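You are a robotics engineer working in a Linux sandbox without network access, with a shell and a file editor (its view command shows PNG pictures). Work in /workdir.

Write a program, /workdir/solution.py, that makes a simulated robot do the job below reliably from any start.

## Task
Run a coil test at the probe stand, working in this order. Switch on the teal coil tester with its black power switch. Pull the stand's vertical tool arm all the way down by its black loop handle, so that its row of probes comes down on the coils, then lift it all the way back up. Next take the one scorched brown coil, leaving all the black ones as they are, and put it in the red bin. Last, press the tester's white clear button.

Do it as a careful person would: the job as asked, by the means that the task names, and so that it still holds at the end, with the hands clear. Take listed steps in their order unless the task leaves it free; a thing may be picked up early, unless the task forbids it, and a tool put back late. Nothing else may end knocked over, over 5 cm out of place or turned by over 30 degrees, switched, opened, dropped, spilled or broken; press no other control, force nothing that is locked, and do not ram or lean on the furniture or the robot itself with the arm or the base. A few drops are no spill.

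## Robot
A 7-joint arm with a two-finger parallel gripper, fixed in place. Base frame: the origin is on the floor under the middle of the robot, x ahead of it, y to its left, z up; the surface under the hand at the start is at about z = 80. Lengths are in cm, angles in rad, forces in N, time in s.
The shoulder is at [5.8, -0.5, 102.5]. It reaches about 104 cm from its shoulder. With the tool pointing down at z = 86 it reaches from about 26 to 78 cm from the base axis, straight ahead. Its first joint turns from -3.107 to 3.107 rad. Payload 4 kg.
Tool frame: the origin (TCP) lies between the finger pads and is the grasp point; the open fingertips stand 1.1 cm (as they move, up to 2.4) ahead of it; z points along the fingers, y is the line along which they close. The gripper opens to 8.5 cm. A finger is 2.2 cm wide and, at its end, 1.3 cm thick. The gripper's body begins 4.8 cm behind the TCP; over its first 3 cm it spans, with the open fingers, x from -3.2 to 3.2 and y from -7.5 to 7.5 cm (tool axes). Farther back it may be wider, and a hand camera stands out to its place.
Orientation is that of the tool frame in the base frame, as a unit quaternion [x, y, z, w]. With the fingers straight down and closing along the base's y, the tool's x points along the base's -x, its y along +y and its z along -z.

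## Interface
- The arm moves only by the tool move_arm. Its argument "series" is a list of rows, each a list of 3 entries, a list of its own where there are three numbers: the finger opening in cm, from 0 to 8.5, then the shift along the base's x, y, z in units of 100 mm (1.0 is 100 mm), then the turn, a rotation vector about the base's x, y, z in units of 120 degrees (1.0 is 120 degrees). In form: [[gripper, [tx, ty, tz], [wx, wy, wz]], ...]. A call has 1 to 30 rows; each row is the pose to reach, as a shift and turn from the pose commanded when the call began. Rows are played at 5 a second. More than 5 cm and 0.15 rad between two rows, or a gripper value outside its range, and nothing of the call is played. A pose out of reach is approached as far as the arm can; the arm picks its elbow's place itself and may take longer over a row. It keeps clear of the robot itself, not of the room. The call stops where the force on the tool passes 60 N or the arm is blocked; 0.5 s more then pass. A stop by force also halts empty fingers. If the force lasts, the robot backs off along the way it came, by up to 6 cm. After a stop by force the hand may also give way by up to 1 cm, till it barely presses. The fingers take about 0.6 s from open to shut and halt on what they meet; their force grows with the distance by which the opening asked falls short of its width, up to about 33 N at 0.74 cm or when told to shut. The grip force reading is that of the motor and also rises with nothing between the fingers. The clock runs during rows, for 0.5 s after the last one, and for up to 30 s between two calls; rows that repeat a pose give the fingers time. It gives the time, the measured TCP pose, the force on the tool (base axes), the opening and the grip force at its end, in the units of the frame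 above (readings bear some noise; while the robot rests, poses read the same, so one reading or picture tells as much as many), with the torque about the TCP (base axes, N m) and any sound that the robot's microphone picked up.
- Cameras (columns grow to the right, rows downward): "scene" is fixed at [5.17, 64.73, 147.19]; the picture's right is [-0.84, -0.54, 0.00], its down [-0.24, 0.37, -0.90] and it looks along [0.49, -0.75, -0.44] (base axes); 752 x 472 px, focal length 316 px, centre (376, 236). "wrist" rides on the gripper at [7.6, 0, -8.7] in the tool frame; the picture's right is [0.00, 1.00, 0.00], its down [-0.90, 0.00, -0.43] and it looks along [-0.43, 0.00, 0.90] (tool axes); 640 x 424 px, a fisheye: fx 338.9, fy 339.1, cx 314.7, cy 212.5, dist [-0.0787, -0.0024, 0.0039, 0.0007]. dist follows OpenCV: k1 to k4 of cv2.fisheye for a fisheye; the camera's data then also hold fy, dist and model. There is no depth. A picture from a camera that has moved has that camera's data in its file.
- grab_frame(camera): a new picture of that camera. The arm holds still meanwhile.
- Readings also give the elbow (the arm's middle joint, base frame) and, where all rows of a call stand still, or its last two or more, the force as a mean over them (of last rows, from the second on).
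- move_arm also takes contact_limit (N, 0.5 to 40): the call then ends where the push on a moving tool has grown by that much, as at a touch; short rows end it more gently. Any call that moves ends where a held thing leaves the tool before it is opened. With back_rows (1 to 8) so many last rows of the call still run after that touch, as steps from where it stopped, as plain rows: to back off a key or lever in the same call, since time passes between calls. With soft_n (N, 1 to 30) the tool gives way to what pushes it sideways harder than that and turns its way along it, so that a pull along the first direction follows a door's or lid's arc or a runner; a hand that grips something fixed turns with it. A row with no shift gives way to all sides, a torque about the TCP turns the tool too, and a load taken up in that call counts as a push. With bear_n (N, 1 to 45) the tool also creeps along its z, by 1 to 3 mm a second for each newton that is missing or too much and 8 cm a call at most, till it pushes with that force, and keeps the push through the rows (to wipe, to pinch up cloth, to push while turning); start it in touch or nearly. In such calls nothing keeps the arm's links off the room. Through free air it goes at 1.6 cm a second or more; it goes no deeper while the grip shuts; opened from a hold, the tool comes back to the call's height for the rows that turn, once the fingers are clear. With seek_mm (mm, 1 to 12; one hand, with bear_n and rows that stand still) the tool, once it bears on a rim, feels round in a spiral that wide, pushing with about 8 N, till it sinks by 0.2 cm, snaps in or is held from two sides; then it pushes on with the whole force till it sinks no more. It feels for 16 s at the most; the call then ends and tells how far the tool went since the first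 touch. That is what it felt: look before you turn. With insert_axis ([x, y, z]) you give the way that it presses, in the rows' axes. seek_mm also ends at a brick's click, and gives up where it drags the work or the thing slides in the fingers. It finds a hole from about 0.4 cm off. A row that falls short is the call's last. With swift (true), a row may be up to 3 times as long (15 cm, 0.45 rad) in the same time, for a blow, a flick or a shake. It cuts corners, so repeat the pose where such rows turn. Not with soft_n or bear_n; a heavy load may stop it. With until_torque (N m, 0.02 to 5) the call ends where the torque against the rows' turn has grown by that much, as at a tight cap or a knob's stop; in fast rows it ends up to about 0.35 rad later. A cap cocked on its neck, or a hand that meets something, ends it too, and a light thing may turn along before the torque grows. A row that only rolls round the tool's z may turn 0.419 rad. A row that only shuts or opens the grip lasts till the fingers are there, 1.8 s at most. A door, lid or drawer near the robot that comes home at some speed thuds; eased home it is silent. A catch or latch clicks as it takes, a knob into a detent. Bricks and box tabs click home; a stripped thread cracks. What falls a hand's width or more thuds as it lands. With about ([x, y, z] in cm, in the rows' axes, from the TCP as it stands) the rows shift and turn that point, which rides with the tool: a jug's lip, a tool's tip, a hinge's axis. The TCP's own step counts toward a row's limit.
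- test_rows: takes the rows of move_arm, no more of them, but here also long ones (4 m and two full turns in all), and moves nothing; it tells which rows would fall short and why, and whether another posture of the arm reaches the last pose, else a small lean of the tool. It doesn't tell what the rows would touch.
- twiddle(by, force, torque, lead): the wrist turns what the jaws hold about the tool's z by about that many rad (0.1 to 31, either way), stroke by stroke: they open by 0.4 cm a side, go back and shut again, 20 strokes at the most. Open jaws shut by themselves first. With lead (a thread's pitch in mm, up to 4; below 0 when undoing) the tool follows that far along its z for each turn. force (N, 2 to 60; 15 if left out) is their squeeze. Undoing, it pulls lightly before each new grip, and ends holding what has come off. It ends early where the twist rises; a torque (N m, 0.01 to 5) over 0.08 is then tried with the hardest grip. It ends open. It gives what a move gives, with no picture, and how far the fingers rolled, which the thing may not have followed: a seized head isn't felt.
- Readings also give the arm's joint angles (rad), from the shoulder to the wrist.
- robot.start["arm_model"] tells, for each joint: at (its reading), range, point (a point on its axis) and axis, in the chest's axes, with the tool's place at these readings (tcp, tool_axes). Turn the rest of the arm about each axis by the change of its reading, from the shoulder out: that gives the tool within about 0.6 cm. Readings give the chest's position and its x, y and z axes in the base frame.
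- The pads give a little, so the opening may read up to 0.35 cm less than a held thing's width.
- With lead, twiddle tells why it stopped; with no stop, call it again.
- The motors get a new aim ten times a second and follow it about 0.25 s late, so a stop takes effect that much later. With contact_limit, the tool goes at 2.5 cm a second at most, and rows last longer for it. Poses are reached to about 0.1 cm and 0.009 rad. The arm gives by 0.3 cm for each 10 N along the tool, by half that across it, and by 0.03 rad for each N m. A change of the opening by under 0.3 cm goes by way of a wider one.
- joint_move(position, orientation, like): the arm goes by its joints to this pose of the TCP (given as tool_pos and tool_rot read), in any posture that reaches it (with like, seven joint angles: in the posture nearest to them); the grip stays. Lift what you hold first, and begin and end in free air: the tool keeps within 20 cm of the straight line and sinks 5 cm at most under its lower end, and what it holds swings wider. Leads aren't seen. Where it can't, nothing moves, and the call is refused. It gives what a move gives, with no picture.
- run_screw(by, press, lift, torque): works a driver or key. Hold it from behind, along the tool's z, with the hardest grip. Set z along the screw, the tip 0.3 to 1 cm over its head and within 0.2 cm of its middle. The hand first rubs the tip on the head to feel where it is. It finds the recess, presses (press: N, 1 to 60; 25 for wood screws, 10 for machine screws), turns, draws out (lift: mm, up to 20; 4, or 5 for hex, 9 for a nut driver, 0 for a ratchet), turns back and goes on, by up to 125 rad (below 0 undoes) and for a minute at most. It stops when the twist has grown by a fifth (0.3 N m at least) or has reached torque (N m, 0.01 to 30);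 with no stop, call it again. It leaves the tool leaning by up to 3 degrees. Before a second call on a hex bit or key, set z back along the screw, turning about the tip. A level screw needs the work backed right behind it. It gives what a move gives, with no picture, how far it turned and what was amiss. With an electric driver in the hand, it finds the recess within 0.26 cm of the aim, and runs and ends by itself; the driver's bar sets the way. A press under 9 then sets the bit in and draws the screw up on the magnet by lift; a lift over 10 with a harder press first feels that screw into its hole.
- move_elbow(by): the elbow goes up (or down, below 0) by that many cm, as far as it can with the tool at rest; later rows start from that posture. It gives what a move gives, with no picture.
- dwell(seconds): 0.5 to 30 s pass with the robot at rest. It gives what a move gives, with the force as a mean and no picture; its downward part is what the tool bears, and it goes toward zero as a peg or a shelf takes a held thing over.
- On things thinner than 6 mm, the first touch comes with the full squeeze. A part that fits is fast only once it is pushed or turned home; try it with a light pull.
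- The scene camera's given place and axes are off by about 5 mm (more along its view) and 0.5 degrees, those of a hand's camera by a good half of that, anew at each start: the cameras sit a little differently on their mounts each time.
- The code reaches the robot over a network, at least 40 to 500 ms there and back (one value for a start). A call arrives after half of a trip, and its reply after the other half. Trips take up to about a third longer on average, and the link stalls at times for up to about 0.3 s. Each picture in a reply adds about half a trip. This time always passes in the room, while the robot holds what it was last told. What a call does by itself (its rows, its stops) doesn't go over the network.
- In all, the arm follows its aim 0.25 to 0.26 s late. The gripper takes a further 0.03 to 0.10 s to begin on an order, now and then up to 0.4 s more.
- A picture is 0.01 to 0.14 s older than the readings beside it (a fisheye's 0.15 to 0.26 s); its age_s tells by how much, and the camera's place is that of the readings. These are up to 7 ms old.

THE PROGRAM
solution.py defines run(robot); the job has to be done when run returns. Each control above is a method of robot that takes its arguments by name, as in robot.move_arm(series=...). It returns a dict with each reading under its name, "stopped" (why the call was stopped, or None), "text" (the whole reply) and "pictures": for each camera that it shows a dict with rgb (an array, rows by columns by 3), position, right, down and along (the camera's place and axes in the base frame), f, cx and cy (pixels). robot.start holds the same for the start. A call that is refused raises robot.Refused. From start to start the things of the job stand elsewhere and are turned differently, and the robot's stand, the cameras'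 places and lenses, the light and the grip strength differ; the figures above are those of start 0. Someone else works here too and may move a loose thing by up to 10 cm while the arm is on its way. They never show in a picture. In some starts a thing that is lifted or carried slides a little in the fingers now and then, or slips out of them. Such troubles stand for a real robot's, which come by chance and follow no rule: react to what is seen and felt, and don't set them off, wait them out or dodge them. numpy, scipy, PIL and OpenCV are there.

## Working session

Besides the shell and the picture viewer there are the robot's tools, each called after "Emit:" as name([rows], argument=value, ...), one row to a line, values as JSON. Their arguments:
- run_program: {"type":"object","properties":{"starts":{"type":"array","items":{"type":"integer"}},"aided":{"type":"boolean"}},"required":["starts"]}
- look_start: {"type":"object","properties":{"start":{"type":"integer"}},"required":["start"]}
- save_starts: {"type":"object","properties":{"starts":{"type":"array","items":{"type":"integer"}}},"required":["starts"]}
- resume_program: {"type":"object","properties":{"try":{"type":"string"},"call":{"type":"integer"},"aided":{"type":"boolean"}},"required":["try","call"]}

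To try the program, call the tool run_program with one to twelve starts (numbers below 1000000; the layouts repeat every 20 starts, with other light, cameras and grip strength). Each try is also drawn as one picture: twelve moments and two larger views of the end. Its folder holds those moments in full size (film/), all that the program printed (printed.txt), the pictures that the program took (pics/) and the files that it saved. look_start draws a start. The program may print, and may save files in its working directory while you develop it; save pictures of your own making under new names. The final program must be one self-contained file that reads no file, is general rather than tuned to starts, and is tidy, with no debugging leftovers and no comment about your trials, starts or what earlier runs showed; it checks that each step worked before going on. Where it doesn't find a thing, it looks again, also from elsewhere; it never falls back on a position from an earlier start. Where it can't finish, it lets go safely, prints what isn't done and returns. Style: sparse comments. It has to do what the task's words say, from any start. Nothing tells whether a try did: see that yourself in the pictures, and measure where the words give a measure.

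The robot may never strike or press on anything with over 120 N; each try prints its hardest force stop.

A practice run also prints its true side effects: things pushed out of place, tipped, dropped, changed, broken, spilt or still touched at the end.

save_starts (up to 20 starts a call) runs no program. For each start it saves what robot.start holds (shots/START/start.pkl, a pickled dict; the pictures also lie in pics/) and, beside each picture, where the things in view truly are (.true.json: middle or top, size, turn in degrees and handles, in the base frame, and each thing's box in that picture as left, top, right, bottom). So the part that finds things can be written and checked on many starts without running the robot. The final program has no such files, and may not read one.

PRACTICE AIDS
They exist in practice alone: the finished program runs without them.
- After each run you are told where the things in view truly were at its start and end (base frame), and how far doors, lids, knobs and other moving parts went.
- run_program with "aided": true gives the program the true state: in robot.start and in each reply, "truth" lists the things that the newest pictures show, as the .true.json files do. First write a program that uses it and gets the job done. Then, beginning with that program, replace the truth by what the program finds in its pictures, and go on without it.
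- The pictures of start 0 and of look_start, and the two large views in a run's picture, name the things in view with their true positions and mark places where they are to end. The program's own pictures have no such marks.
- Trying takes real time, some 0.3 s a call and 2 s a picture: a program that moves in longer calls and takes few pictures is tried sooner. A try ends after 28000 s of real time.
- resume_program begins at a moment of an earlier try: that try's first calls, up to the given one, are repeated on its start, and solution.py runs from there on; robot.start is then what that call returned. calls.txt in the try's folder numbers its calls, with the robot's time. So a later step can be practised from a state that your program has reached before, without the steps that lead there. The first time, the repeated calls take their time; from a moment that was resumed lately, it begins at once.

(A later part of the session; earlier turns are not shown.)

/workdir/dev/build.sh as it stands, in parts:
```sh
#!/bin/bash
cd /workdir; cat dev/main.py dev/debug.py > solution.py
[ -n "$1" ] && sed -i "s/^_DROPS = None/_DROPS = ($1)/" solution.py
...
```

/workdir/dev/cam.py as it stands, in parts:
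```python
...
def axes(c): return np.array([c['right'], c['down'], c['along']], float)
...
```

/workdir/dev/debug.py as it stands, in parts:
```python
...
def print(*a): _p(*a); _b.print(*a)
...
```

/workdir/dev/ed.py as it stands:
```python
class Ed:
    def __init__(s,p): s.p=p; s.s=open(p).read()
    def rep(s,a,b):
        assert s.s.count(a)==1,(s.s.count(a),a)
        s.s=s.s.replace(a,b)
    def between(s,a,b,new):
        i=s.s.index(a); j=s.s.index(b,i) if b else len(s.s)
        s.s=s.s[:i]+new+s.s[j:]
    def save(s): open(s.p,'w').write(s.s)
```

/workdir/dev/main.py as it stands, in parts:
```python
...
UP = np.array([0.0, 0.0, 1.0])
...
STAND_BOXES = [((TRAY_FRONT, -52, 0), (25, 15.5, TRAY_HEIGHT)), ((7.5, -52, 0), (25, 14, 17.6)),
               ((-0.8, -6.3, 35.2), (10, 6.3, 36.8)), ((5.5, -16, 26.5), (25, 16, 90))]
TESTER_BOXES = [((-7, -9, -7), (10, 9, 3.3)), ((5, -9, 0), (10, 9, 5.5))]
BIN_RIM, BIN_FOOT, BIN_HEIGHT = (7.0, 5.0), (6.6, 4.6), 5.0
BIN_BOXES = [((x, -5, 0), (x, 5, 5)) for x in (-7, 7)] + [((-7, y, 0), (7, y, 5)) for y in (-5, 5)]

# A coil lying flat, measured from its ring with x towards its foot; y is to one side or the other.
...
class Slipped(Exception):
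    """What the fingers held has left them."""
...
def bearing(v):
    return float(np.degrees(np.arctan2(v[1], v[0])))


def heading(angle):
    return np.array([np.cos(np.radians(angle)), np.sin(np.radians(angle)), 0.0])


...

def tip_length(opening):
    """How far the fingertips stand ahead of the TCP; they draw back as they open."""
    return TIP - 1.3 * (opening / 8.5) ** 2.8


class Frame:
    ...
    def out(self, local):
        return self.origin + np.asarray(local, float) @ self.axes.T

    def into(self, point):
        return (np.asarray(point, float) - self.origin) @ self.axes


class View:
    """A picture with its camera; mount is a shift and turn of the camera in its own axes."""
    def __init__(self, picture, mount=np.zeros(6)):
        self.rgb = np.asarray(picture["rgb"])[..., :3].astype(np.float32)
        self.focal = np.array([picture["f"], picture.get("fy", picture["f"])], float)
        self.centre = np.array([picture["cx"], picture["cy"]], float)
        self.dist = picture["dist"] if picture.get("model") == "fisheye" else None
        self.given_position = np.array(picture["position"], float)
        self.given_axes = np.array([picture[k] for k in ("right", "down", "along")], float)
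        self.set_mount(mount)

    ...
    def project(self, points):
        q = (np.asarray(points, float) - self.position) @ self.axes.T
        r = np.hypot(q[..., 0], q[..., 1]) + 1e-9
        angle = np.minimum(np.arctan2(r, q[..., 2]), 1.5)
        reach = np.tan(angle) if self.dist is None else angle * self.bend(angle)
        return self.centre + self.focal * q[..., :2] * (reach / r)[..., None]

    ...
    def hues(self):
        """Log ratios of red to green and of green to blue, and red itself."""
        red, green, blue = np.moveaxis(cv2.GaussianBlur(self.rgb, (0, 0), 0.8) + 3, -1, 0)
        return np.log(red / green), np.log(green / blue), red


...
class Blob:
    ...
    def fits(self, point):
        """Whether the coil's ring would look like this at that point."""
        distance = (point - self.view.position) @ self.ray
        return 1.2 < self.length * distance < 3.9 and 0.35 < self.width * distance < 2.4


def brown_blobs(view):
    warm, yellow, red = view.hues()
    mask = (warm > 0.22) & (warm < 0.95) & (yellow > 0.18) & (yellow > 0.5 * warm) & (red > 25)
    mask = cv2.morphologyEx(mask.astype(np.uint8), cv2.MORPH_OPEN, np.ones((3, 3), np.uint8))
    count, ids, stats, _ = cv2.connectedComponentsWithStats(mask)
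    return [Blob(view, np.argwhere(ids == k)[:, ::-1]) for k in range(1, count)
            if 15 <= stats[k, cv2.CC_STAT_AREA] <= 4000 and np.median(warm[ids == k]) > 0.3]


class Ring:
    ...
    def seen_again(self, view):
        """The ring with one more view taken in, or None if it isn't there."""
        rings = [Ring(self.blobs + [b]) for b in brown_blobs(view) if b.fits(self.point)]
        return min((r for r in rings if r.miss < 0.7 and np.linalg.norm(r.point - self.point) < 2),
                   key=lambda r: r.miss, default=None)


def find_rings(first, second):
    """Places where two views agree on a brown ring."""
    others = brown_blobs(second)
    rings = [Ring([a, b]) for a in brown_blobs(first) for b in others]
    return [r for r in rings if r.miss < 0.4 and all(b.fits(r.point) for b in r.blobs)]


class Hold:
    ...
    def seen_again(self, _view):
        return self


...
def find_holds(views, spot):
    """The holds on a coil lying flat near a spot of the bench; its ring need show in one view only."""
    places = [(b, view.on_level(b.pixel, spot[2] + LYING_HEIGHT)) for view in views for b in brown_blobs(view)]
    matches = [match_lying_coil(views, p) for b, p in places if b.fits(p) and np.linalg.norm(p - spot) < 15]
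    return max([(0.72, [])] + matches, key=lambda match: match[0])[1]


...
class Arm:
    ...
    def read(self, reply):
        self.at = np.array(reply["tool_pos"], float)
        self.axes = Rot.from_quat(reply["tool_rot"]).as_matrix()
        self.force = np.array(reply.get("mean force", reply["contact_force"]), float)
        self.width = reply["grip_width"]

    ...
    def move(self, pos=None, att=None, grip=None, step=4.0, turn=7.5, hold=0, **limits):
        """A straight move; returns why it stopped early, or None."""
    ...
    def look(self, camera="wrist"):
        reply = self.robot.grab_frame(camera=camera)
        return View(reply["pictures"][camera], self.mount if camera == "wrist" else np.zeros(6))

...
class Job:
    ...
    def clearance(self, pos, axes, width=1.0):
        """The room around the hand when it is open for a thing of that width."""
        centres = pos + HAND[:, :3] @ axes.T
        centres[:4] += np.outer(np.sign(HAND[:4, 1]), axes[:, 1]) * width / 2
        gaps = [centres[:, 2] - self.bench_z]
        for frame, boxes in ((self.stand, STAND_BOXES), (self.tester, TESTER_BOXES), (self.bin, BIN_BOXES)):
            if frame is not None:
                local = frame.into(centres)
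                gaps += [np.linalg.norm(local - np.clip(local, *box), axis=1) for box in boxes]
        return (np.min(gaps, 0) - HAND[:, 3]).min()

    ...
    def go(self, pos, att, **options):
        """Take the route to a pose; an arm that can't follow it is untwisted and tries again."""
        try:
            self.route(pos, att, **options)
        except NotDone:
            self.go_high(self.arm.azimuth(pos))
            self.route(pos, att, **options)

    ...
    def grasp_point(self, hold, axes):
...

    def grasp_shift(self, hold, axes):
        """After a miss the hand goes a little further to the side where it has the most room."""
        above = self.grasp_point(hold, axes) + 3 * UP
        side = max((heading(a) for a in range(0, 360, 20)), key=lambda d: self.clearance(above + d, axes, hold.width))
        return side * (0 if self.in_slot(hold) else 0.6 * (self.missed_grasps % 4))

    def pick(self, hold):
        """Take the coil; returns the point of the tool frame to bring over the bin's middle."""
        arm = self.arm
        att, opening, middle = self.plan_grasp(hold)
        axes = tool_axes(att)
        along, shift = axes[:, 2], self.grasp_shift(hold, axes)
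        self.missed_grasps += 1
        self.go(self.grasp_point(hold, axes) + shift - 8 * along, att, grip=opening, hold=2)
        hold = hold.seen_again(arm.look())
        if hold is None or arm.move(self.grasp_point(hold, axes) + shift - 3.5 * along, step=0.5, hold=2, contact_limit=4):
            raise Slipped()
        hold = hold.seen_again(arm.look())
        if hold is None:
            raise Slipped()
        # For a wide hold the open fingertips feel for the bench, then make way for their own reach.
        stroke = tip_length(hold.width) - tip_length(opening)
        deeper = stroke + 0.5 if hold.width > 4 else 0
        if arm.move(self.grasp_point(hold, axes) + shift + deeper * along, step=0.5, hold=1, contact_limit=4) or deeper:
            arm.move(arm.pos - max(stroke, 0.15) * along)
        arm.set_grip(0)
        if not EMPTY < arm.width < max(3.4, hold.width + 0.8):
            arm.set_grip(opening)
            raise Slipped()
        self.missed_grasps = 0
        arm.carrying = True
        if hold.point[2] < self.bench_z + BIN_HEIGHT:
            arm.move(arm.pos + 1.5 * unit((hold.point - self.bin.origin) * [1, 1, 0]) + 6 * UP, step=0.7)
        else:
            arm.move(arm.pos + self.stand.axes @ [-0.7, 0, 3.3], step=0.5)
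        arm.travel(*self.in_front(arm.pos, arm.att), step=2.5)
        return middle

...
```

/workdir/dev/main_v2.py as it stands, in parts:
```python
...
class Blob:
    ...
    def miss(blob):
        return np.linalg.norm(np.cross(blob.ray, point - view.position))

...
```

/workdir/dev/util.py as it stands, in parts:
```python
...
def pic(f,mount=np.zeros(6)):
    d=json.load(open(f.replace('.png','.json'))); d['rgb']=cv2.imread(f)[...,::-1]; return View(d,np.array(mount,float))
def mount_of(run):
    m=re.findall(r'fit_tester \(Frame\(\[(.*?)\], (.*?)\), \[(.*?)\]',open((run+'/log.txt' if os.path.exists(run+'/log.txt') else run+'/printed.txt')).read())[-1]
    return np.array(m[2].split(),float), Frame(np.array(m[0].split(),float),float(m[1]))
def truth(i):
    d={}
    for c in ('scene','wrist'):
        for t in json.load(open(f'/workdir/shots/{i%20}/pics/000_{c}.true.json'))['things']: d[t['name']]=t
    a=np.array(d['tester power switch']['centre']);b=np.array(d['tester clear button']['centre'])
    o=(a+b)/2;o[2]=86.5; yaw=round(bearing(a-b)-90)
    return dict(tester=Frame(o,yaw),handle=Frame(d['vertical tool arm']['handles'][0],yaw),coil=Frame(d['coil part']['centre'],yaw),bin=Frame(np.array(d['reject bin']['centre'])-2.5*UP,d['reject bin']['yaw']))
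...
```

View /tmp/m.png

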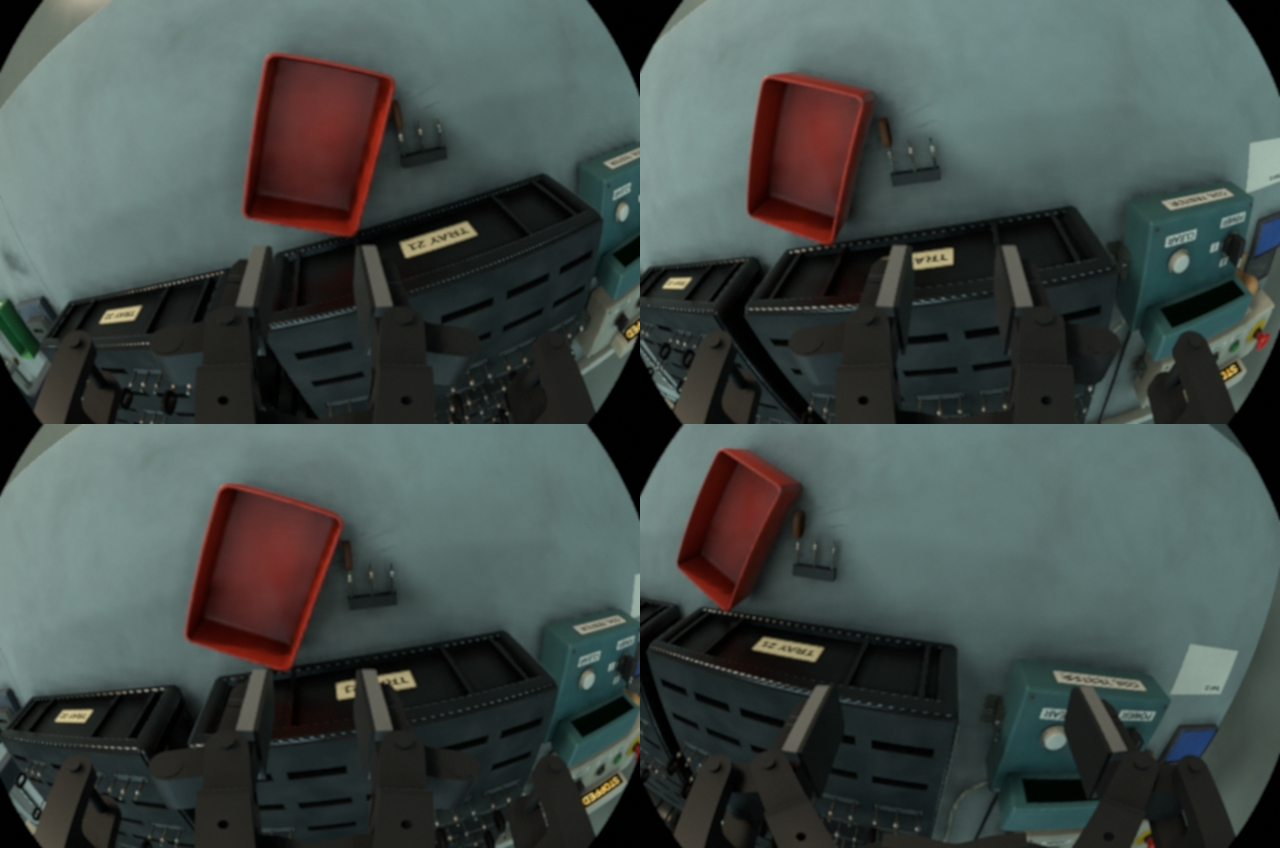

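```bash
cd /workdir && cat dev/util.py | head -40; python3 - <<'EOF'
import sys,json,cv2,numpy as np
sys.path.insert(0,'dev')
import main as M
def load(p):
    d=json.load(open(p+'.json')); d['rgb']=cv2.imread(p+'.png')[...,::-1]; return M.View(d)
np.set_printoptions(precision=2,suppress=True,linewidth=200)
for n,(u,v) in (('123',(244,133)),('125',(347,131)),('147',(158,100))):
    V=load(f'runs/020_start648/pics/{n}_wrist'); w,y,r=V.hues()
    print(n,'bench',V.rgb[60:80,400:420].mean((0,1)))
    for a in (w,y,r): print(a[v-6:v+7:3,u-6:u+7])
    print([ (b.pixel.round(),b.length,b.width) for b in M.brown_blobs(V)])
EOF
```

```text
import sys,json,glob,pickle,os,re,time
sys.path.insert(0,'/workdir/dev')
from main import *
np.set_printoptions(precision=2,suppress=True,linewidth=220)
def pic(f,mount=np.zeros(6)):
    d=json.load(open(f.replace('.png','.json'))); d['rgb']=cv2.imread(f)[...,::-1]; return View(d,np.array(mount,float))
def mount_of(run):
    m=re.findall(r'fit_tester \(Frame\(\[(.*?)\], (.*?)\), \[(.*?)\]',open((run+'/log.txt' if os.path.exists(run+'/log.txt') else run+'/printed.txt')).read())[-1]
    return np.array(m[2].split(),float), Frame(np.array(m[0].split(),float),float(m[1]))
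def truth(i):
    d={}
    for c in ('scene','wrist'):
        for t in json.load(open(f'/workdir/shots/{i%20}/pics/000_{c}.true.json'))['things']: d[t['name']]=t
    a=np.array(d['tester power switch']['centre']);b=np.array(d['tester clear button']['centre'])
    o=(a+b)/2;o[2]=86.5; yaw=round(bearing(a-b)-90)
    return dict(tester=Frame(o,yaw),handle=Frame(d['vertical tool arm']['handles'][0],yaw),coil=Frame(d['coil part']['centre'],yaw),bin=Frame(np.array(d['reject bin']['centre'])-2.5*UP,d['reject bin']['yaw']))
def crop(v,P,half=110,sc=3,marks=()):
    c=np.round(v.project(P)).astype(int); im=cv2.copyMakeBorder(v.rgb[...,::-1].astype(np.uint8),400,400,400,400,0)
    im=im[c[1]+400-half:c[1]+400+half,c[0]+400-half:c[0]+400+half]; im=cv2.resize(im,None,fx=sc,fy=sc,interpolation=cv2.INTER_CUBIC); im=(255*(im/255.)**.75).astype(np.uint8)
    for pts,col in marks:
        for u in v.project(np.reshape(pts,(-1,3))): cv2.circle(im,tuple(np.round((u-c+half+.5)*sc-.5).astype(int).tolist()),2,col,-1)
    return im
123 bench [106.92 133.37 130.54]
[[ 0.12  0.24  0.29  0.29  0.28  0.28  0.28  0.28  0.26  0.18  0.01 -0.12 -0.16]
 [ 0.01  0.14  0.22  0.25  0.26  0.26  0.26  0.26  0.28  0.28  0.19  0.02 -0.1 ]
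 [-0.07  0.05  0.16  0.23  0.25  0.26  0.26  0.27  0.29  0.3   0.26  0.11 -0.05]
 [-0.13 -0.02  0.11  0.2   0.24  0.25  0.25  0.24  0.25  0.27  0.27  0.2   0.04]
 [-0.17 -0.08  0.04  0.15  0.22  0.24  0.25  0.25  0.26  0.28  0.3   0.28  0.14]]
[[0.16 0.2  0.24 0.25 0.26 0.25 0.26 0.3  0.33 0.3  0.18 0.08 0.04]
 [0.12 0.18 0.22 0.24 0.24 0.23 0.25 0.27 0.3  0.31 0.24 0.13 0.06]
 [0.08 0.12 0.17 0.21 0.22 0.23 0.23 0.24 0.27 0.31 0.32 0.21 0.1 ]
 [0.05 0.09 0.15 0.2  0.23 0.25 0.26 0.29 0.32 0.34 0.34 0.3  0.16]
 [0.05 0.08 0.12 0.18 0.23 0.26 0.28 0.29 0.31 0.34 0.38 0.36 0.22]]
[[42.99 50.98 57.95 61.91 62.54 59.65 54.   46.28 36.65 28.33 26.18 30.93 39.29]
 [40.04 47.61 55.35 61.09 63.57 62.49 58.35 51.93 43.63 34.33 27.76 28.53 35.14]
 [38.85 44.68 52.19 59.41 64.16 65.44 63.59 58.64 51.15 41.95 33.09 28.89 31.75]
 [37.1  41.23 48.24 56.61 63.67 66.91 66.3  62.99 57.03 48.22 38.06 29.77 28.73]
 [36.22 38.74 44.54 53.26 61.95 67.38 68.7  67.11 63.11 56.06 46.12 35.94 30.73]]
[]
125 bench [101.13 125.14 122.48]
[[-0.07  0.06  0.19  0.28  0.31  0.32  0.31  0.29  0.21  0.08 -0.05 -0.13 -0.17]
 [-0.14 -0.01  0.14  0.25  0.3   0.3   0.29  0.26  0.2   0.1  -0.01 -0.1  -0.16]
 [-0.14 -0.04  0.11  0.24  0.3   0.3   0.29  0.28  0.25  0.18  0.06 -0.04 -0.12]
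 [-0.15 -0.03  0.11  0.22  0.28  0.31  0.31  0.29  0.27  0.22  0.12 -0.   -0.1 ]
 [-0.16 -0.07  0.09  0.24  0.32  0.34  0.34  0.32  0.3   0.25  0.15  0.03 -0.08]]
[[0.08 0.14 0.21 0.26 0.28 0.27 0.25 0.24 0.21 0.14 0.08 0.04 0.03]
 [0.07 0.13 0.19 0.23 0.24 0.24 0.24 0.25 0.24 0.18 0.11 0.06 0.04]
 [0.07 0.1  0.15 0.2  0.24 0.25 0.26 0.29 0.29 0.23 0.15 0.08 0.04]
 [0.06 0.09 0.14 0.22 0.27 0.28 0.27 0.28 0.29 0.26 0.19 0.12 0.06]
 [0.07 0.1  0.16 0.22 0.27 0.29 0.3  0.3  0.3  0.27 0.2  0.13 0.07]]
[[27.03 29.4  33.12 38.36 43.11 45.89 46.27 44.76 42.88 42.88 45.68 49.1  51.56]
 [26.63 28.04 31.15 36.9  43.54 47.6  48.41 46.58 44.17 43.33 44.63 47.1  49.35]
 [27.04 28.3  31.62 37.08 43.57 48.75 50.3  49.15 46.81 44.67 44.51 46.02 47.67]
 [25.54 27.3  31.09 36.89 44.17 49.97 52.15 51.46 49.12 46.77 46.46 48.33 50.74]
 [24.65 26.   29.41 35.44 43.37 50.25 53.57 53.46 51.2  48.1  46.42 47.16 48.64]]
[]
147 bench [ 94.   116.67 114.07]
[[ 0.06  0.17  0.24  0.28  0.28  0.28  0.28  0.29  0.31  0.3   0.25  0.13 -0.03]
 [ 0.1   0.2   0.26  0.28  0.28  0.27  0.27  0.29  0.31  0.3   0.21  0.09 -0.04]
 [ 0.09  0.2   0.25  0.27  0.27  0.27  0.28  0.3   0.32  0.3   0.22  0.08 -0.04]
 [ 0.13  0.21  0.25  0.27  0.27  0.28  0.29  0.33  0.37  0.36  0.23  0.05 -0.08]
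 [ 0.13  0.22  0.27  0.28  0.28  0.28  0.3   0.33  0.38  0.35  0.15 -0.03 -0.11]]
[[0.12 0.19 0.24 0.28 0.3  0.32 0.34 0.37 0.42 0.49 0.45 0.29 0.16]
 [0.15 0.2  0.24 0.28 0.3  0.32 0.35 0.4  0.45 0.49 0.44 0.26 0.12]
 [0.18 0.25 0.29 0.32 0.34 0.35 0.39 0.45 0.51 0.51 0.41 0.22 0.09]
 [0.19 0.26 0.3  0.32 0.33 0.34 0.38 0.46 0.56 0.58 0.4  0.2  0.09]
 [0.19 0.25 0.29 0.32 0.34 0.37 0.44 0.53 0.62 0.57 0.3  0.13 0.06]]
[[36.21 45.51 54.87 60.18 60.32 56.2  49.19 41.03 32.87 25.65 21.02 19.91 23.24]
 [41.53 51.29 59.55 63.2  61.55 56.22 48.27 39.1  30.7  24.31 20.56 20.59 25.28]
 [44.04 54.01 61.37 63.32 60.32 54.07 45.75 36.84 29.16 23.66 21.   21.89 26.78]
 [46.26 55.01 60.8  61.7  58.41 52.12 43.66 34.86 27.34 21.89 19.94 22.12 28.11]
 [46.92 55.04 60.31 60.54 56.83 50.07 41.53 32.55 24.64 19.44 19.56 25.61 34.31]]
[]
```

```bash
cd /workdir && cat > dev/cast.py <<'EOF'
from util import *
rows=[]
for run in sorted(glob.glob('/workdir/runs/*_start*')):
    n=int(run.split('start')[-1])
    if not os.path.exists(run+'/log.txt'): continue
    try: mount,tester=mount_of(run)
    except Exception: continue
    T=truth(n); ring=T['coil'].origin*[1,1,0]+96.1*UP+T['coil'].axes@[-1.3,-2.0,0]
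    m=re.search(r'find_coil ring\(\[(.*?)\]',open(run+'/log.txt').read())
    if not m: continue
    ring=np.array(m[1].split(),float)
    if abs(ring[2]-96.1)>0.6: continue
    got=[]
    for f in sorted(glob.glob(run+'/pics/*wrist.png')):
        d=json.load(open(f.replace('.png','.json')))
        if abs(d['position'][2]-107.2)>1.2 or np.linalg.norm(np.array(d['position'])-ring)>32: continue
        v=pic(f,mount); w,y,r=v.hues(); u=v.project(ring)
        k=np.round(u).astype(int); W=w[k[1]-14:k[1]+15,k[0]-14:k[0]+15]; Y=y[k[1]-14:k[1]+15,k[0]-14:k[0]+15]; R=r[k[1]-14:k[1]+15,k[0]-14:k[0]+15]
        s=W>0.6*W.max()+0.4*np.median(W)
        b=v.rgb[...,1]>40
        got.append([np.median(W[s]),np.median(Y[s]),np.median(R[s]),np.median(w[b]),np.median(y[b])])
        if len(got)==2: break
    v=pic(sorted(glob.glob(run+'/pics/*wrist.png'))[1]); w,y,r=v.hues(); b=v.rgb[...,1]>40
    if got: rows.append((os.path.basename(run),np.r_[np.mean(got,0),np.median(w[b]),np.median(y[b])]))
rows.sort(key=lambda r:r[1][0])
for n,r in rows[:14]+rows[-14:]: print(n,r)
A=np.array([r for _,r in rows]); print(len(A)); 
for name,k in (('same picture',3),('first picture',5)):
    print(name,'warm',np.percentile(A[:,0]-A[:,k],[0,5,50,95,100]),'yellow',np.percentile(A[:,1]-A[:,k+1],[0,5,50,95,100]))
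print('raw',np.percentile(A[:,0],[0,5,50,95,100]),np.percentile(A[:,1],[0,5,50,95,100]))
print('ref',np.percentile(A[:,3:],[0,5,50,95,100],axis=0))
EOF
cd dev && python3 cast.py
```

```text
008_start10112 [  0.43   0.4  102.69  -0.16   0.03  -0.2   -0.  ]
008_start8906 [  0.43   0.44 111.    -0.14   0.07  -0.18   0.04]
010_start419 [  0.44   0.45 120.68  -0.14   0.07  -0.18   0.04]
014_start5601 [  0.44   0.42 114.85  -0.15   0.05  -0.19   0.02]
008_start5601 [  0.44   0.43 118.8   -0.15   0.05  -0.19   0.02]
009_start315 [  0.44   0.38 114.95  -0.14   0.01  -0.19  -0.02]
014_start518 [  0.45   0.44 100.04  -0.13   0.07  -0.17   0.04]
014_start419 [  0.45   0.46 122.26  -0.14   0.07  -0.18   0.04]
012_start518 [  0.45   0.44 103.33  -0.13   0.07  -0.16   0.05]
009_start302 [ 0.45  0.44 98.4  -0.15  0.05 -0.21  0.01]
018_start648 [ 0.46  0.46 85.67 -0.16  0.07 -0.22  0.03]
020_start648 [ 0.46  0.46 86.52 -0.16  0.07 -0.22  0.03]
012_start511 [  0.46   0.43 124.88  -0.13   0.05  -0.17   0.04]
010_start405 [  0.46   0.44 117.22  -0.12   0.05  -0.15   0.03]
014_start514 [  0.53   0.45 122.24  -0.07   0.06  -0.09   0.04]
015_start607 [ 0.53  0.51 96.57 -0.08  0.11 -0.12  0.07]
015_start615 [  0.53   0.5  115.5   -0.06   0.11  -0.1    0.08]
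009_start311 [ 0.54  0.49 89.21 -0.06  0.1  -0.11  0.06]
009_start301 [  0.54   0.5  101.35  -0.07   0.11  -0.13   0.07]
010_start400 [  0.54   0.48 119.02  -0.05   0.08  -0.1    0.04]
007_start104 [  0.54   0.49 102.08  -0.08   0.07  -0.14   0.03]
016_start635 [ 0.55  0.52 90.14 -0.07  0.1  -0.08  0.06]
008_start3416 [ 0.56  0.52 96.75 -0.07  0.09 -0.13  0.05]
015_start608 [  0.56   0.51 134.64  -0.05   0.09  -0.1    0.04]
010_start409 [ 0.56  0.52 94.7  -0.05  0.1  -0.1   0.06]
014_start400 [  0.56   0.5  126.74  -0.05   0.08  -0.1    0.04]
010_start416 [  0.56   0.52 121.35  -0.03   0.11  -0.09   0.07]
018_start649 [ 0.57  0.54 80.99 -0.1   0.07 -0.17  0.02]
75
same picture warm [0.57 0.58 0.6  0.62 0.67] yellow [0.37 0.37 0.39 0.42 0.47]
first picture warm [0.59 0.6  0.64 0.68 0.73] yellow [0.39 0.4  0.42 0.46 0.52]
raw [0.43 0.44 0.5  0.56 0.57] [0.38 0.42 0.46 0.52 0.54]
ref [[-0.16  0.01 -0.22 -0.02]
 [-0.15  0.04 -0.19  0.  ]
 [-0.11  0.07 -0.14  0.04]
 [-0.05  0.11 -0.1   0.08]
 [-0.03  0.12 -0.08  0.1 ]]
```

```bash
cd /workdir && python3 - <<'EOF'
import sys
sys.path.insert(0,'dev')
from ed import Ed
e=Ed('dev/main.py')
e.rep('''BIN_BOXES = [((x, -5, 0), (x, 5, 5)) for x in (-7, 7)] + [((-7, y, 0), (7, y, 5)) for y in (-5, 5)]
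''','''BIN_WALLS = [((x, -5, 0), (x, 5, 5)) for x in (-7, 7)] + [((-7, y, 0), (7, y, 5)) for y in (-5, 5)]
BIN_BLOCK = [((-7, -5, -5), (7, 5, 5))]
''')
e.rep('''def tip_length(opening):''','''def box_distance(points, box):
    """Distances from a box, negative within it."""
    beyond = np.maximum(box[0] - points, points - box[1])
    return np.linalg.norm(np.maximum(beyond, 0), axis=-1) + np.minimum(beyond.max(-1), 0)


def tip_length(opening):''')
e.rep('''        """The room around the hand when it is open for a thing of that width."""
''','''        """The room around the hand when it is open for a thing of that width; it never straddles the bin's wall."""
''')
e.rep('''        for frame, boxes in ((self.stand, STAND_BOXES), (self.tester, TESTER_BOXES), (self.bin, BIN_BOXES)):
            if frame is not None:
                local = frame.into(centres)
                gaps += [np.linalg.norm(local - np.clip(local, *box), axis=1) for box in boxes]
''','''        things = [(self.stand, STAND_BOXES), (self.tester, TESTER_BOXES)]
        if self.bin:
            things.append((self.bin, BIN_WALLS if all(abs(self.bin.into(pos)[:2]) < BIN_FOOT) else BIN_BLOCK))
        gaps += [box_distance(frame.into(centres), box) for frame, boxes in things if frame for box in boxes]
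''')
e.between('''    def grasp_shift(self''','''    def pick(self, hold):''','''    def on_bench(self, hold):
        return hold.point[2] < self.bench_z + BIN_HEIGHT

    def grasp_shift(self, hold, axes):
        """Beside a wall the hand keeps to the free side, and a little further after each miss."""
        def room(shift):
            return self.clearance(self.grasp_point(hold, axes) + shift, axes, hold.width)

        side = max((heading(angle) for angle in range(0, 360, 20)), key=room)
        return side * (max(-room(0), 0) + 0.6 * (self.missed_grasps % 3))

''')
e.rep('''        along, shift = axes[:, 2], self.grasp_shift(hold, axes)
        self.missed_grasps += 1
        self.go(self.grasp_point(hold, axes) + shift - 8 * along, att, grip=opening, hold=2)
        hold = hold.seen_again(arm.look())
        if hold is None or arm.move(self.grasp_point(hold, axes) + shift - 3.5 * along, step=0.5, hold=2, contact_limit=4):
            raise Slipped()
''','''        shift = self.grasp_shift(hold, axes) if self.on_bench(hold) else 0

        def aim(ahead):
            return self.grasp_point(hold, axes) + shift + ahead * axes[:, 2]

        self.missed_grasps += 1
        self.go(aim(-8), att, grip=opening, hold=2)
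        hold = hold.seen_again(arm.look())
        if hold is None or arm.move(aim(-3.5), step=0.5, hold=2, contact_limit=4):
            raise Slipped()
''')
e.rep('''        if arm.move(self.grasp_point(hold, axes) + shift + deeper * along, step=0.5, hold=1, contact_limit=4) or deeper:
            arm.move(arm.pos - max(stroke, 0.15) * along)
''','''        if arm.move(aim(deeper), step=0.5, hold=1, contact_limit=4) or deeper:
            arm.move(arm.pos - max(stroke, 0.15) * axes[:, 2])
''')
e.rep('''        if hold.point[2] < self.bench_z + BIN_HEIGHT:
            arm.move(arm.pos + 1.5''','''        if self.on_bench(hold):
            arm.move(arm.pos + 1.5''')
e.rep('''    warm, yellow, red = view.hues()
    mask = (warm > 0.22) & (warm < 0.95) & (yellow > 0.18) & (yellow > 0.5 * warm) & (red > 25)
''','''    """Hues count from the picture's middle hue, which takes out the colour cast."""
    *hues, red = view.hues()
    warm, yellow = (hue - np.median(hue[red > 30]) for hue in hues)
    mask = (warm > 0.32) & (warm < 1.07) & (yellow > 0.12) & (yellow > 0.5 * warm - 0.12) & (red > 25)
''')
e.rep("np.median(warm[ids == k]) > 0.3]","np.median(warm[ids == k]) > 0.39]")
e.save()
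EOF
cat > dev/blobcmp.py <<'EOF'
# old against new brown blobs, on the pictures of the near looks at the coil in its slot
from util import *
import main as N, main_v6 as O
rows=[]
for run in sorted(glob.glob('/workdir/runs/0[01]*_start*'))[20:]:
    if not os.path.exists(run+'/log.txt'): continue
    try: mount,tester=mount_of(run)
    except Exception: continue
    m=re.search(r'find_coil ring\(\[(.*?)\]',open(run+'/log.txt').read())
    if not m: continue
    ring=np.array(m[1].split(),float)
    if abs(ring[2]-96.1)>0.6: continue
    k=0
    for f in sorted(glob.glob(run+'/pics/*wrist.png')):
        d=json.load(open(f.replace('.png','.json')))
        if not k and (abs(d['position'][2]-107.2)>1.2 or np.linalg.norm(np.array(d['position'])-ring)>32): continue
        v=pic(f,mount); u=v.project(ring); out=[]
        for M in (O,N):
            bs=M.brown_blobs(v); b=min(bs,key=lambda b:np.linalg.norm(b.pixel-u),default=None)
            D=np.linalg.norm(ring-v.position)
            out.append([len(bs),*(b.pixel-u),b.length*D,b.width*D,b.fits(ring)] if b else [np.nan]*6)
        w,y,r=v.hues()
        rows.append([k,*out[0],*out[1],np.median(w[r>30]),np.median(y[r>30])])
        if not out[1][5]==1 or np.hypot(out[0][1]-out[1][1],out[0][2]-out[1][2])>2: print(f,k,np.array(out).round(1).tolist())
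        k+=1
        if k==4: break
A=np.array(rows,float)
for k in range(4):
    B=A[A[:,0]==k]; print(k,len(B)); print(np.nanpercentile(B[:,1:],[0,50,100],axis=0))
EOF
cd dev && python3 blobcmp.py
```

```text
0 69
[[ 4.   -0.32 -0.8   2.5   1.2   1.    5.   -0.37 -0.84  2.58  1.23  1.   -0.16  0.01]
 [15.   -0.01 -0.24  2.67  1.28  1.   15.   -0.01 -0.18  2.67  1.27  1.   -0.1   0.08]
 [28.    0.22  0.38  2.91  1.39  1.   25.    0.33  0.5   2.84  1.32  1.   -0.03  0.12]]
1 69
[[ 4.   -0.33 -0.46  2.68  0.75  1.    6.   -0.37 -0.57  2.72  0.8   1.   -0.15  0.01]
 [11.    0.    0.24  2.82  0.9   1.   11.    0.01  0.24  2.82  0.9   1.   -0.1   0.07]
 [22.    0.33  0.84  3.07  1.05  1.   18.    0.69  0.88  2.95  0.97  1.   -0.02  0.12]]
2 69
[[ 2.   -1.7  -1.78  2.67  0.77  1.    3.   -1.69 -1.54  2.73  0.77  1.   -0.16  0.  ]
 [ 6.   -0.22 -0.29  2.81  0.83  1.    6.   -0.17 -0.31  2.82  0.83  1.   -0.11  0.07]
 [12.    1.27  0.77  2.93  0.95  1.   12.    1.12  1.33  2.91  0.91  1.   -0.04  0.11]]
3 69
[[ 1.   -2.48 -4.32  2.66  0.71  1.    2.   -2.28 -4.18  2.71  0.74  1.   -0.17 -0.01]
 [ 4.   -0.33 -1.73  2.8   0.79  1.    5.   -0.31 -1.66  2.81  0.79  1.   -0.11  0.06]
 [12.    2.95  0.3   2.9   0.93  1.   12.    2.93  0.21  2.88  0.93  1.   -0.05  0.11]]
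```

```bash
cd /workdir/dev && cat > t_nf.py <<'EOF'
from util import *
run='/workdir/runs/020_start648'; mount,_=mount_of(run)
V=[pic(f'{run}/pics/{n}_wrist.png',mount) for n in (123,125)]
print([(b.pixel.round(),round(b.length*31,2),round(b.width*31,2)) for v in V for b in brown_blobs(v)])
print([(h.point,bearing(h.direction),h.width) for h in find_holds(V,np.array([21,-53,80.]))])
print([(r.point,r.miss) for r in find_rings(*V)])
EOF
python3 t_nf.py; cd /workdir; grep -n "" runs/020_start620/log.txt | sed -n '/drop 5/,$p' | grep -v "truth rej" | cut -c1-200 | head -24; ls runs/020_start620/pics | grep png | tail -16 | tr '\n' ' '
```

```text
[(array([244., 132.]), np.float64(2.73), np.float64(0.92)), (array([608., 280.]), np.float64(2.78), np.float64(1.13)), (array([347., 132.]), np.float64(2.63), np.float64(0.76))]
[(array([ 18.42, -53.36,  80.9 ]), -48.000000000000036, 0.8), (array([ 22.95, -55.4 ,  80.9 ]), -48.000000000000036, 4.5), (array([ 22.17, -54.16,  80.9 ]), 41.99999999999997, 4.15)]
[(array([ 18.35, -53.27,  81.06]), np.float64(0.08452254408788457))]
327:drop 5 at bin [-3.2, 7.6]
328:145 t257.3 20 [34.48, -50.87, 101.19] [  1.  -1. -26.] F [0.1, 0.0, 1.0] w 4.2 q [-0.56, 1.0, 1.53, 1.01, -1.06, 1.82, -1.97] 
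329:146 t258.7 4 [34.34, -50.18, 101.52] [  0.  -0. -40.] F [-0.1, -0.2, 0.1] w 4.2 q [-0.55, 0.98, 1.5, 1.02, -1.03, 1.81, -2.22] 
330:147 picture wrist
331:      truth coil part [35.6, -56.1, 84.0] 163.0 155
333:    find_bin (1.11, Frame([ 33.8  -49.7   79.98], 168.0)) [0.3s]
334:    bin_holds_coil False [0.0s]
335:148 t260.6 4 [38.19, -53.4, 101.34] [  3.  -4. -43.] F [0.3, -0.5, 0.0] w 4.2 q [-0.58, 1.0, 1.47, 0.92, -1.1, 1.75, -2.36] 
336:149 picture wrist
337:      truth coil part [35.6, -56.1, 84.0] 163.0 155
339:150 t262.4 5 [32.12, -60.03, 101.64] [  3.  -4. -43.] F [-0.3, -0.3, -0.2] w 4.2 q [-0.83, 1.03, 1.39, 0.7, -1.13, 1.79, -2.35] 
340:151 picture wrist
341:      truth coil part [35.6, -56.1, 84.0] 163.0 155
343:    match_lying_coil (0.57, (hold([ 35.15 -56.18  80.88] dir -12 w 0.8), hold([ 40.01 -55.17  80.88] dir -12 w 4.5), hold([ 38.65 -54.63  80.88] dir 78 w 4.2))) [0.3s]
344:    find_rings () [0.0s]
345:152 t264.3 4 [35.78, -53.4, 101.31] [  2.  -5. -45.] F [-0.1, 0.8, 0.3] w 4.2 q [-0.57, 0.98, 1.47, 0.99, -1.06, 1.72, -2.33] 
346:153 picture wrist
347:      truth coil part [35.6, -56.1, 84.0] 163.0 155
349:154 t266.1 5 [29.44, -59.72, 101.62] [  2.  -5. -44.] F [-0.1, -0.2, 0.3] w 4.2 q [-0.81, 1.01, 1.42, 0.8, -1.11, 1.77, -2.29] 
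350:155 picture wrist
351:      truth coil part [35.6, -56.1, 84.0] 163.0 155
353:    match_lying_coil (0.54, (hold([ 34.91 -55.77  80.88] dir 21 w 0.8), hold([ 39.88 -56.01  80.88] dir 21 w 4.5), hold([ 38.61 -56.76  80.88] dir 111 w 4.2))) [0.3s]
354:    find_rings () [0.0s]
355:156 t268.8 7 [45.09, -63.45, 98.26] [ 15. -26. -41.] F [0.3, -0.2, -0.2] w 4.2 q [-0.5, 1.07, 1.44, 1.12, -1.34, 1.23, -2.23] 
166_wrist.png 178_wrist.png 181_wrist.png 183_wrist.png 185_wrist.png 187_wrist.png 189_wrist.png 191_wrist.png 193_wrist.png 196_wrist.png 198_wrist.png 200_wrist.png 202_wrist.png 204_wrist.png 206_wrist.png 208_wrist.png 
```

```bash
cd /workdir && cat dev/main.py dev/debug.py dev/droptest.py > solution.py && python3 -c "import solution" && echo ok
```

```text
ok
```

Emit:
run_program(starts=[647,648,651,654], aided=true)

```text
start 647: the program ran to its end; ended at 172 s after 90 calls; force stops 0; side effects: none; picture: runs/021_start647/film.png
truly, at the start (base frame, cm): tester power switch middle [51.4, -35.1, 88.1], turned to 0.0 degrees (shut 0.0, open 90.0); vertical tool arm middle [31.8, -64.1, 119.8], slid to 0.0 (shut 0.0, open 11.4); coil part middle [26.8, -69.1, 94.2], turned -135.0 degrees; reject bin middle [27.2, -35.6, 82.5], turned 114.0 degrees; tester clear button middle [45.0, -41.5, 87.1], slid to -0.0 (shut 0.0, open 0.4); seventh test probe middle [28.6, -68.1, 108.0], slid to -0.0 (shut 0.0, open 0.6); eighth test probe middle [27.2, -69.5, 108.0], slid to -0.0 (shut 0.0, open 0.6); ninth test probe middle [24.3, -72.4, 108.0], slid to -0.0 (shut 0.0, open 0.6); tenth test probe middle [22.9, -73.8, 108.0], slid to -0.0 (shut 0.0, open 0.6)
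truly, at the end (base frame, cm): tester power switch middle [51.4, -35.1, 88.1], turned to 0.0 degrees (shut 0.0, open 90.0); vertical tool arm middle [31.8, -64.1, 119.8], slid to 0.0 (shut 0.0, open 11.4); coil part middle [29.8, -34.4, 81.1], turned -70.0 degrees; reject bin middle [27.2, -35.6, 82.5], turned 114.0 degrees; tester clear button middle [45.0, -41.5, 87.1], slid to -0.0 (shut 0.0, open 0.4); coil part middle [40.2, -56.5, 94.1], turned -135.0 degrees; coil part middle [35.8, -60.9, 94.1], turned -135.0 degrees; fifth test probe middle [32.9, -63.8, 108.0], slid to -0.0 (shut 0.0, open 0.6); coil part middle [43.3, -59.7, 94.1], turned -135.0 degrees; coil part middle [31.5, -65.2, 94.1], turned -135.0 degrees; coil part middle [39.0, -64.0, 94.1], turned -135.0 degrees; coil part middle [46.4, -62.8, 94.1], turned -134.0 degrees; coil part middle [34.6, -68.3, 94.1], turned -136.0 degrees; coil part middle [42.1, -67.1, 94.1], turned -136.0 degrees; ninth test probe middle [24.3, -72.4, 108.0], slid to -0.0 (shut 0.0, open 0.6); coil part middle [49.5, -65.9, 94.1], turned -135.0 degrees
truly, parts that move: tester power switch turns from 0 (shut) to 90 (open) degrees: 0 at the start, 0 to 0 on the way, 0 at the end; vertical tool arm slides from 0 (shut) to 114 (open) mm: 0 at the start, 0 to 0 on the way, 0 at the end; tester clear button slides from 0 (shut) to 4 (open) mm: -0 at the start, -0 to -0 on the way, -0 at the end; seventh test probe slides from 0 (shut) to 6 (open) mm: -0 at the start, -0 to -0 on the way, -0 at the end; eighth test probe slides from 0 (shut) to 6 (open) mm: -0 at the start, -0 to -0 on the way, -0 at the end; ninth test probe slides from 0 (shut) to 6 (open) mm: -0 at the start, -0 to -0 on the way, -0 at the end; tenth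 test probe slides from 0 (shut) to 6 (open) mm: -0 at the start, -0 to -0 on the way, -0 at the end; infeed speed switch turns from 0 (shut) to 90 (open) degrees: 0 at the start, 0 to 0 on the way, 0 at the end
29 [10.92, -56.01, 101.96] stopped in row 8: the held thing left the tool; the commanded pose is now the measured one
  FAILED pick Ring w1.3 bin[-15.9, -30.1, 16.1] stand[6.5, -9.1, 16.1]
  picked Ring w1.7 bin[-42.8, -10.3, 0.2] stand[-22.2, -26.7, 0.2] grip 1.67
drop 1 at bin [-25.6, -17.9]
  picked Ring w1.7 bin[-26.3, -20.4, -0.7] stand[-6.8, -14.9, -0.7] grip 1.66
drop 2 at bin [10.0, 0.0]
  picked Hold w0.8 bin[13.3, -0.3, 0.9] stand[-11.5, 29.2, 0.9] grip 0.66
86 [30.46, -43.26, 95.75] stopped in row 3: the force on the tool changed by as much as was asked; the commanded pose now lies on the ro
drop 3 at bin [-0.4, -8.4]
IN BIN

start 648: the program ran to its end; ended at 258 s after 148 calls; force stops 0; side effects: none; picture: runs/021_start648/film.png
truly, at the start (base frame, cm): tester power switch middle [54.9, -38.7, 88.1], turned to 0.0 degrees (shut 0.0, open 90.0); vertical tool arm middle [35.3, -67.7, 119.8], slid to 0.0 (shut 0.0, open 11.4); coil part middle [30.3, -72.6, 94.2], turned -135.0 degrees; reject bin middle [12.9, -58.6, 82.5], turned 16.0 degrees; tester clear button middle [48.6, -45.0, 87.1], slid to -0.0 (shut 0.0, open 0.4)
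truly, at the end (base frame, cm): tester power switch middle [54.9, -38.7, 88.1], turned to 0.0 degrees (shut 0.0, open 90.0); vertical tool arm middle [35.3, -67.7, 119.8], slid to 0.0 (shut 0.0, open 11.4); coil part middle [11.3, -57.7, 81.1], turned 22.0 degrees; reject bin middle [12.9, -58.6, 82.5], turned 16.0 degrees; tester clear button middle [48.6, -45.0, 87.1], slid to -0.0 (shut 0.0, open 0.4); coil part middle [11.3, -80.3, 94.1], turned -135.0 degrees; coil part middle [26.4, -77.3, 94.1], turned -135.0 degrees; sixth test probe middle [35.1, -68.7, 108.0], slid to -0.0 (shut 0.0, open 0.6); coil part middle [35.0, -68.7, 94.1], turned -135.0 degrees; coil part middle [39.3, -64.4, 94.1], turned -135.0 degrees; coil part middle [33.8, -76.1, 94.1], turned -135.0 degrees; coil part middle [6.9, -84.6, 94.1], turned -136.0 degrees; coil part middle [29.5, -80.4, 94.1], turned -135.0 degrees; coil part middle [38.2, -71.9, 94.1], turned -136.0 degrees; coil part middle [17.4, -86.7, 94.1], turned -136.0 degrees; second test probe middle [43.7, -60.1, 108.0], slid to -0.0 (shut 0.0, open 0.6)
truly, parts that move: tester power switch turns from 0 (shut) to 90 (open) degrees: 0 at the start, 0 to 0 on the way, 0 at the end; vertical tool arm slides from 0 (shut) to 114 (open) mm: 0 at the start, 0 to 0 on the way, 0 at the end; tester clear button slides from 0 (shut) to 4 (open) mm: -0 at the start, -0 to -0 on the way, -0 at the end; first test probe slides from 0 (shut) to 6 (open) mm: -0 at the start, -0 to -0 on the way, -0 at the end; second test probe slides from 0 (shut) to 6 (open) mm: -0 at the start, -0 to -0 on the way, -0 at the end; third test probe slides from 0 (shut) to 6 (open) mm: -0 at the start, -0 to -0 on the way, -0 at the end; fourth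 test probe slides from 0 (shut) to 6 (open) mm: -0 at the start, -0 to -0 on the way, -0 at the end; fifth test probe slides from 0 (shut) to 6 (open) mm: -0 at the start, -0 to -0 on the way, -0 at the end
  picked Ring w1.3 bin[-17.9, -12.3, 16.1] stand[6.5, -9.2, 16.1] grip 0.66
drop 1 at bin [6.7, 7.8]
  picked Hold w0.8 bin[2.2, 14.7, 0.9] stand[-24.0, -21.4, 0.9] grip 0.65
drop 2 at bin [6.9, 7.9]
64 [2.15, -53.85, 83.2] stopped in row 9: the force on the tool changed by as much as was asked; the commanded pose now lies on the ro
  picked Hold w0.8 bin[7.1, 9.3, 0.9] stand[-25.6, -14.3, 0.9] grip 0.62
drop 3 at bin [-0.5, -7.7]
  FAILED pick Ring w0.9 bin[-0.3, -6.6, 1.1] stand[-11.5, -3.9, 1.1]
94 [21.13, -53.54, 81.85] stopped in row 10: the force on the tool changed by as much as was asked; the commanded pose now lies on the r
  picked Hold w4.2 bin[2.9, -8.6, 0.9] stand[-13.4, -0.6, 0.9] grip 4.3
drop 4 at bin [3.7, -8.4]
  picked Hold w0.8 bin[2.7, -10.6, 0.9] stand[-12.2, 1.0, 0.9] grip 0.62
drop 5 at bin [-3.5, 8.5]
132 [-0.96, -59.51, 83.17] stopped in row 8: the force on the tool changed by as much as was asked; the commanded pose now lies on the ro
  picked Hold w0.8 bin[3.2, 13.8, 0.9] stand[-24.4, -20.1, 0.9] grip 0.66
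IN BIN

start 651: the program ran to its end; ended at 248 s after 137 calls; force stops 0; side effects: none; picture: runs/021_start651/film.png
truly, at the start (base frame, cm): tester power switch middle [66.2, 6.5, 88.1], turned to 0.0 degrees (shut 0.0, open 90.0); vertical tool arm middle [72.8, -27.9, 119.8], slid to 0.0 (shut 0.0, open 11.4); coil part middle [72.8, -34.9, 94.2], turned -90.0 degrees; reject bin middle [36.6, -64.1, 82.5], turned -152.0 degrees; tester clear button middle [66.2, -2.5, 87.1], slid to -0.0 (shut 0.0, open 0.4)
truly, at the end (base frame, cm): vertical tool arm middle [72.8, -27.9, 119.8], slid to 0.0 (shut 0.0, open 11.4); coil part middle [37.4, -66.5, 81.1], turned 12.0 degrees; reject bin middle [36.6, -64.1, 82.5], turned -152.0 degrees; coil part middle [64.7, -59.9, 94.1], turned -91.0 degrees; coil part middle [64.8, -53.8, 94.1], turned -90.0 degrees; coil part middle [64.5, -72.1, 94.1], turned -91.0 degrees; coil part middle [73.4, -66.2, 94.1], turned -92.0 degrees; coil part middle [73.6, -54.0, 94.1], turned -91.0 degrees; coil part middle [73.2, -78.4, 94.1], turned -91.0 degrees; coil part middle [73.4, -41.0, 94.1], turned -90.0 degrees
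truly, parts that move: tester power switch turns from 0 (shut) to 90 (open) degrees: 0 at the start, 0 to 0 on the way, 0 at the end; vertical tool arm slides from 0 (shut) to 114 (open) mm: 0 at the start, 0 to 0 on the way, 0 at the end; tester clear button slides from 0 (shut) to 4 (open) mm: -0 at the start, -0 to -0 on the way, -0 at the end; second test probe slides from 0 (shut) to 6 (open) mm: -0 at the start, -0 to -0 on the way, -0 at the end; third test probe slides from 0 (shut) to 6 (open) mm: -0 at the start, -0 to -0 on the way, -0 at the end; fourth test probe slides from 0 (shut) to 6 (open) mm: -0 at the start, -0 to -0 on the way, -0 at the end; fifth test probe slides from 0 (shut) to 6 (open) mm: -0 at the start, -0 to -0 on the way, -0 at the end; infeed speed switch turns from 0 (shut) to 90 (open) degrees: 0 at the start, 0 to 0 on the way, 0 at the end
  picked Ring w1.3 bin[9.1, -44.2, 16.1] stand[6.6, -9.2, 16.1] grip 0.64
drop 1 at bin [31.9, -37.0]
44 [57.58, -22.98, 83.29] stopped in row 9: the force on the tool changed by as much as was asked; the commanded pose now lies on the ro
  picked Hold w0.8 bin[24.7, -39.2, 0.9] stand[-7.5, 4.7, 0.9] grip 0.68
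drop 2 at bin [14.5, -30.8]
  picked Hold w0.8 bin[11.2, -28.3, 0.9] stand[-10.1, -12.4, 0.9] grip 0.64
drop 3 at bin [14.3, -30.6]
  picked Hold w0.8 bin[12.9, -30.3, 0.9] stand[-9.3, -9.9, 0.9] grip 0.64
drop 4 at bin [6.1, -27.5]
  picked Hold w0.8 bin[6.0, -24.7, 0.9] stand[-10.7, -18.7, 0.9] grip 0.64
drop 5 at bin [20.8, -36.6]
121 [55.99, -28.99, 83.12] stopped in row 8: the force on the tool changed by as much as was asked; the commanded pose now lies on the ro
  picked Hold w0.8 bin[20.5, -34.5, 0.9] stand[-9.5, -1.3, 0.9] grip 0.71
IN BIN

start 654: the program ran to its end; ended at 286 s after 153 calls; force stops 0; side effects: none; picture: runs/021_start654/film.png
truly, at the start (base frame, cm): tester power switch middle [71.2, 11.5, 88.1], turned to 0.0 degrees (shut 0.0, open 90.0); vertical tool arm middle [77.8, -22.9, 119.8], slid to 0.0 (shut 0.0, open 11.4); coil part middle [77.8, -29.9, 94.2], turned -90.0 degrees; reject bin middle [47.6, 8.8, 82.5], turned -57.0 degrees; tester clear button middle [71.2, 2.5, 87.1], slid to -0.0 (shut 0.0, open 0.4)
truly, at the end (base frame, cm): tester power switch middle [71.2, 11.5, 88.1], turned to 0.0 degrees (shut 0.0, open 90.0); vertical tool arm middle [77.8, -22.9, 119.8], slid to 0.0 (shut 0.0, open 11.4); coil part middle [43.8, 15.9, 82.7], turned -145.0 degrees; reject bin middle [42.6, 15.1, 82.5], turned -58.0 degrees; tester clear button middle [71.2, 2.5, 87.1], slid to -0.0 (shut 0.0, open 0.4); tray card middle [65.0, 28.0, 80.0], turned -87.0 degrees; rubber stamp middle [82.0, 22.5, 83.9], turned -10.0 degrees
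truly, parts that move: tester power switch turns from 0 (shut) to 90 (open) degrees: 0 at the start, 0 to 0 on the way, 0 at the end; vertical tool arm slides from 0 (shut) to 114 (open) mm: 0 at the start, 0 to 0 on the way, 0 at the end; tester clear button slides from 0 (shut) to 4 (open) mm: -0 at the start, -0 to -0 on the way, -0 at the end; second test probe slides from 0 (shut) to 6 (open) mm: -0 at the start, -0 to -0 on the way, -0 at the end; third test probe slides from 0 (shut) to 6 (open) mm: -0 at the start, -0 to -0 on the way, -0 at the end; fourth test probe slides from 0 (shut) to 6 (open) mm: -0 at the start, -0 to -0 on the way, -0 at the end; infeed speed switch turns from 0 (shut) to 90 (open) degrees: 0 at the start, 0 to 0 on the way, 0 at the end; infeed stop button slides from 0 (shut) to 4 (open) mm: -0 at the start, -0 to -0 on the way, -0 at the end
  picked Ring w1.2 bin[3.6, -50.2, 16.1] stand[6.6, -9.0, 16.1] grip 0.61
drop 1 at bin [10.0, -2.3]
44 [58.92, 11.68, 81.87] stopped in row 10: the force on the tool changed by as much as was asked; the commanded pose now lies on the r
47 [60.23, 12.04, 87.58] stopped in row 9: the held thing left the tool; the commanded pose is now the measured one
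  FAILED pick Hold w4.5 bin[11.1, -4.0, 0.9] stand[-12.0, 34.4, 0.9]
61 [58.8, 11.57, 81.91] stopped in row 10: the force on the tool changed by as much as was asked; the commanded pose now lies on the r
  picked Hold w4.5 bin[11.6, -11.6, 0.9] stand[-12.1, 34.4, 0.9] grip 4.64
drop 2 at bin [9.3, -3.0]
83 [53.95, 19.26, 81.77] stopped in row 10: the force on the tool changed by as much as was asked; the commanded pose now lies on the r
  picked Hold w4.5 bin[11.6, -2.5, 0.9] stand[-16.9, 42.0, 0.9] grip 4.65
88 [58.64, -22.18, 99.23] stopped in row 19: the held thing left the tool; the commanded pose is now the measured one
  picked Hold w0.8 bin[-3.7, -43.2, 0.9] stand[-8.0, -0.6, 0.9] grip 0.62
drop 4 at bin [9.8, -4.9]
  picked Ring w1.8 bin[8.8, -4.8, 0.3] stand[-18.0, 38.4, 0.3] grip 2.26
drop 5 at bin [5.5, -7.5]
  picked Ring w1.7 bin[3.3, -9.5, 0.4] stand[-20.6, 31.2, 0.4] grip 1.68
IN BIN
```

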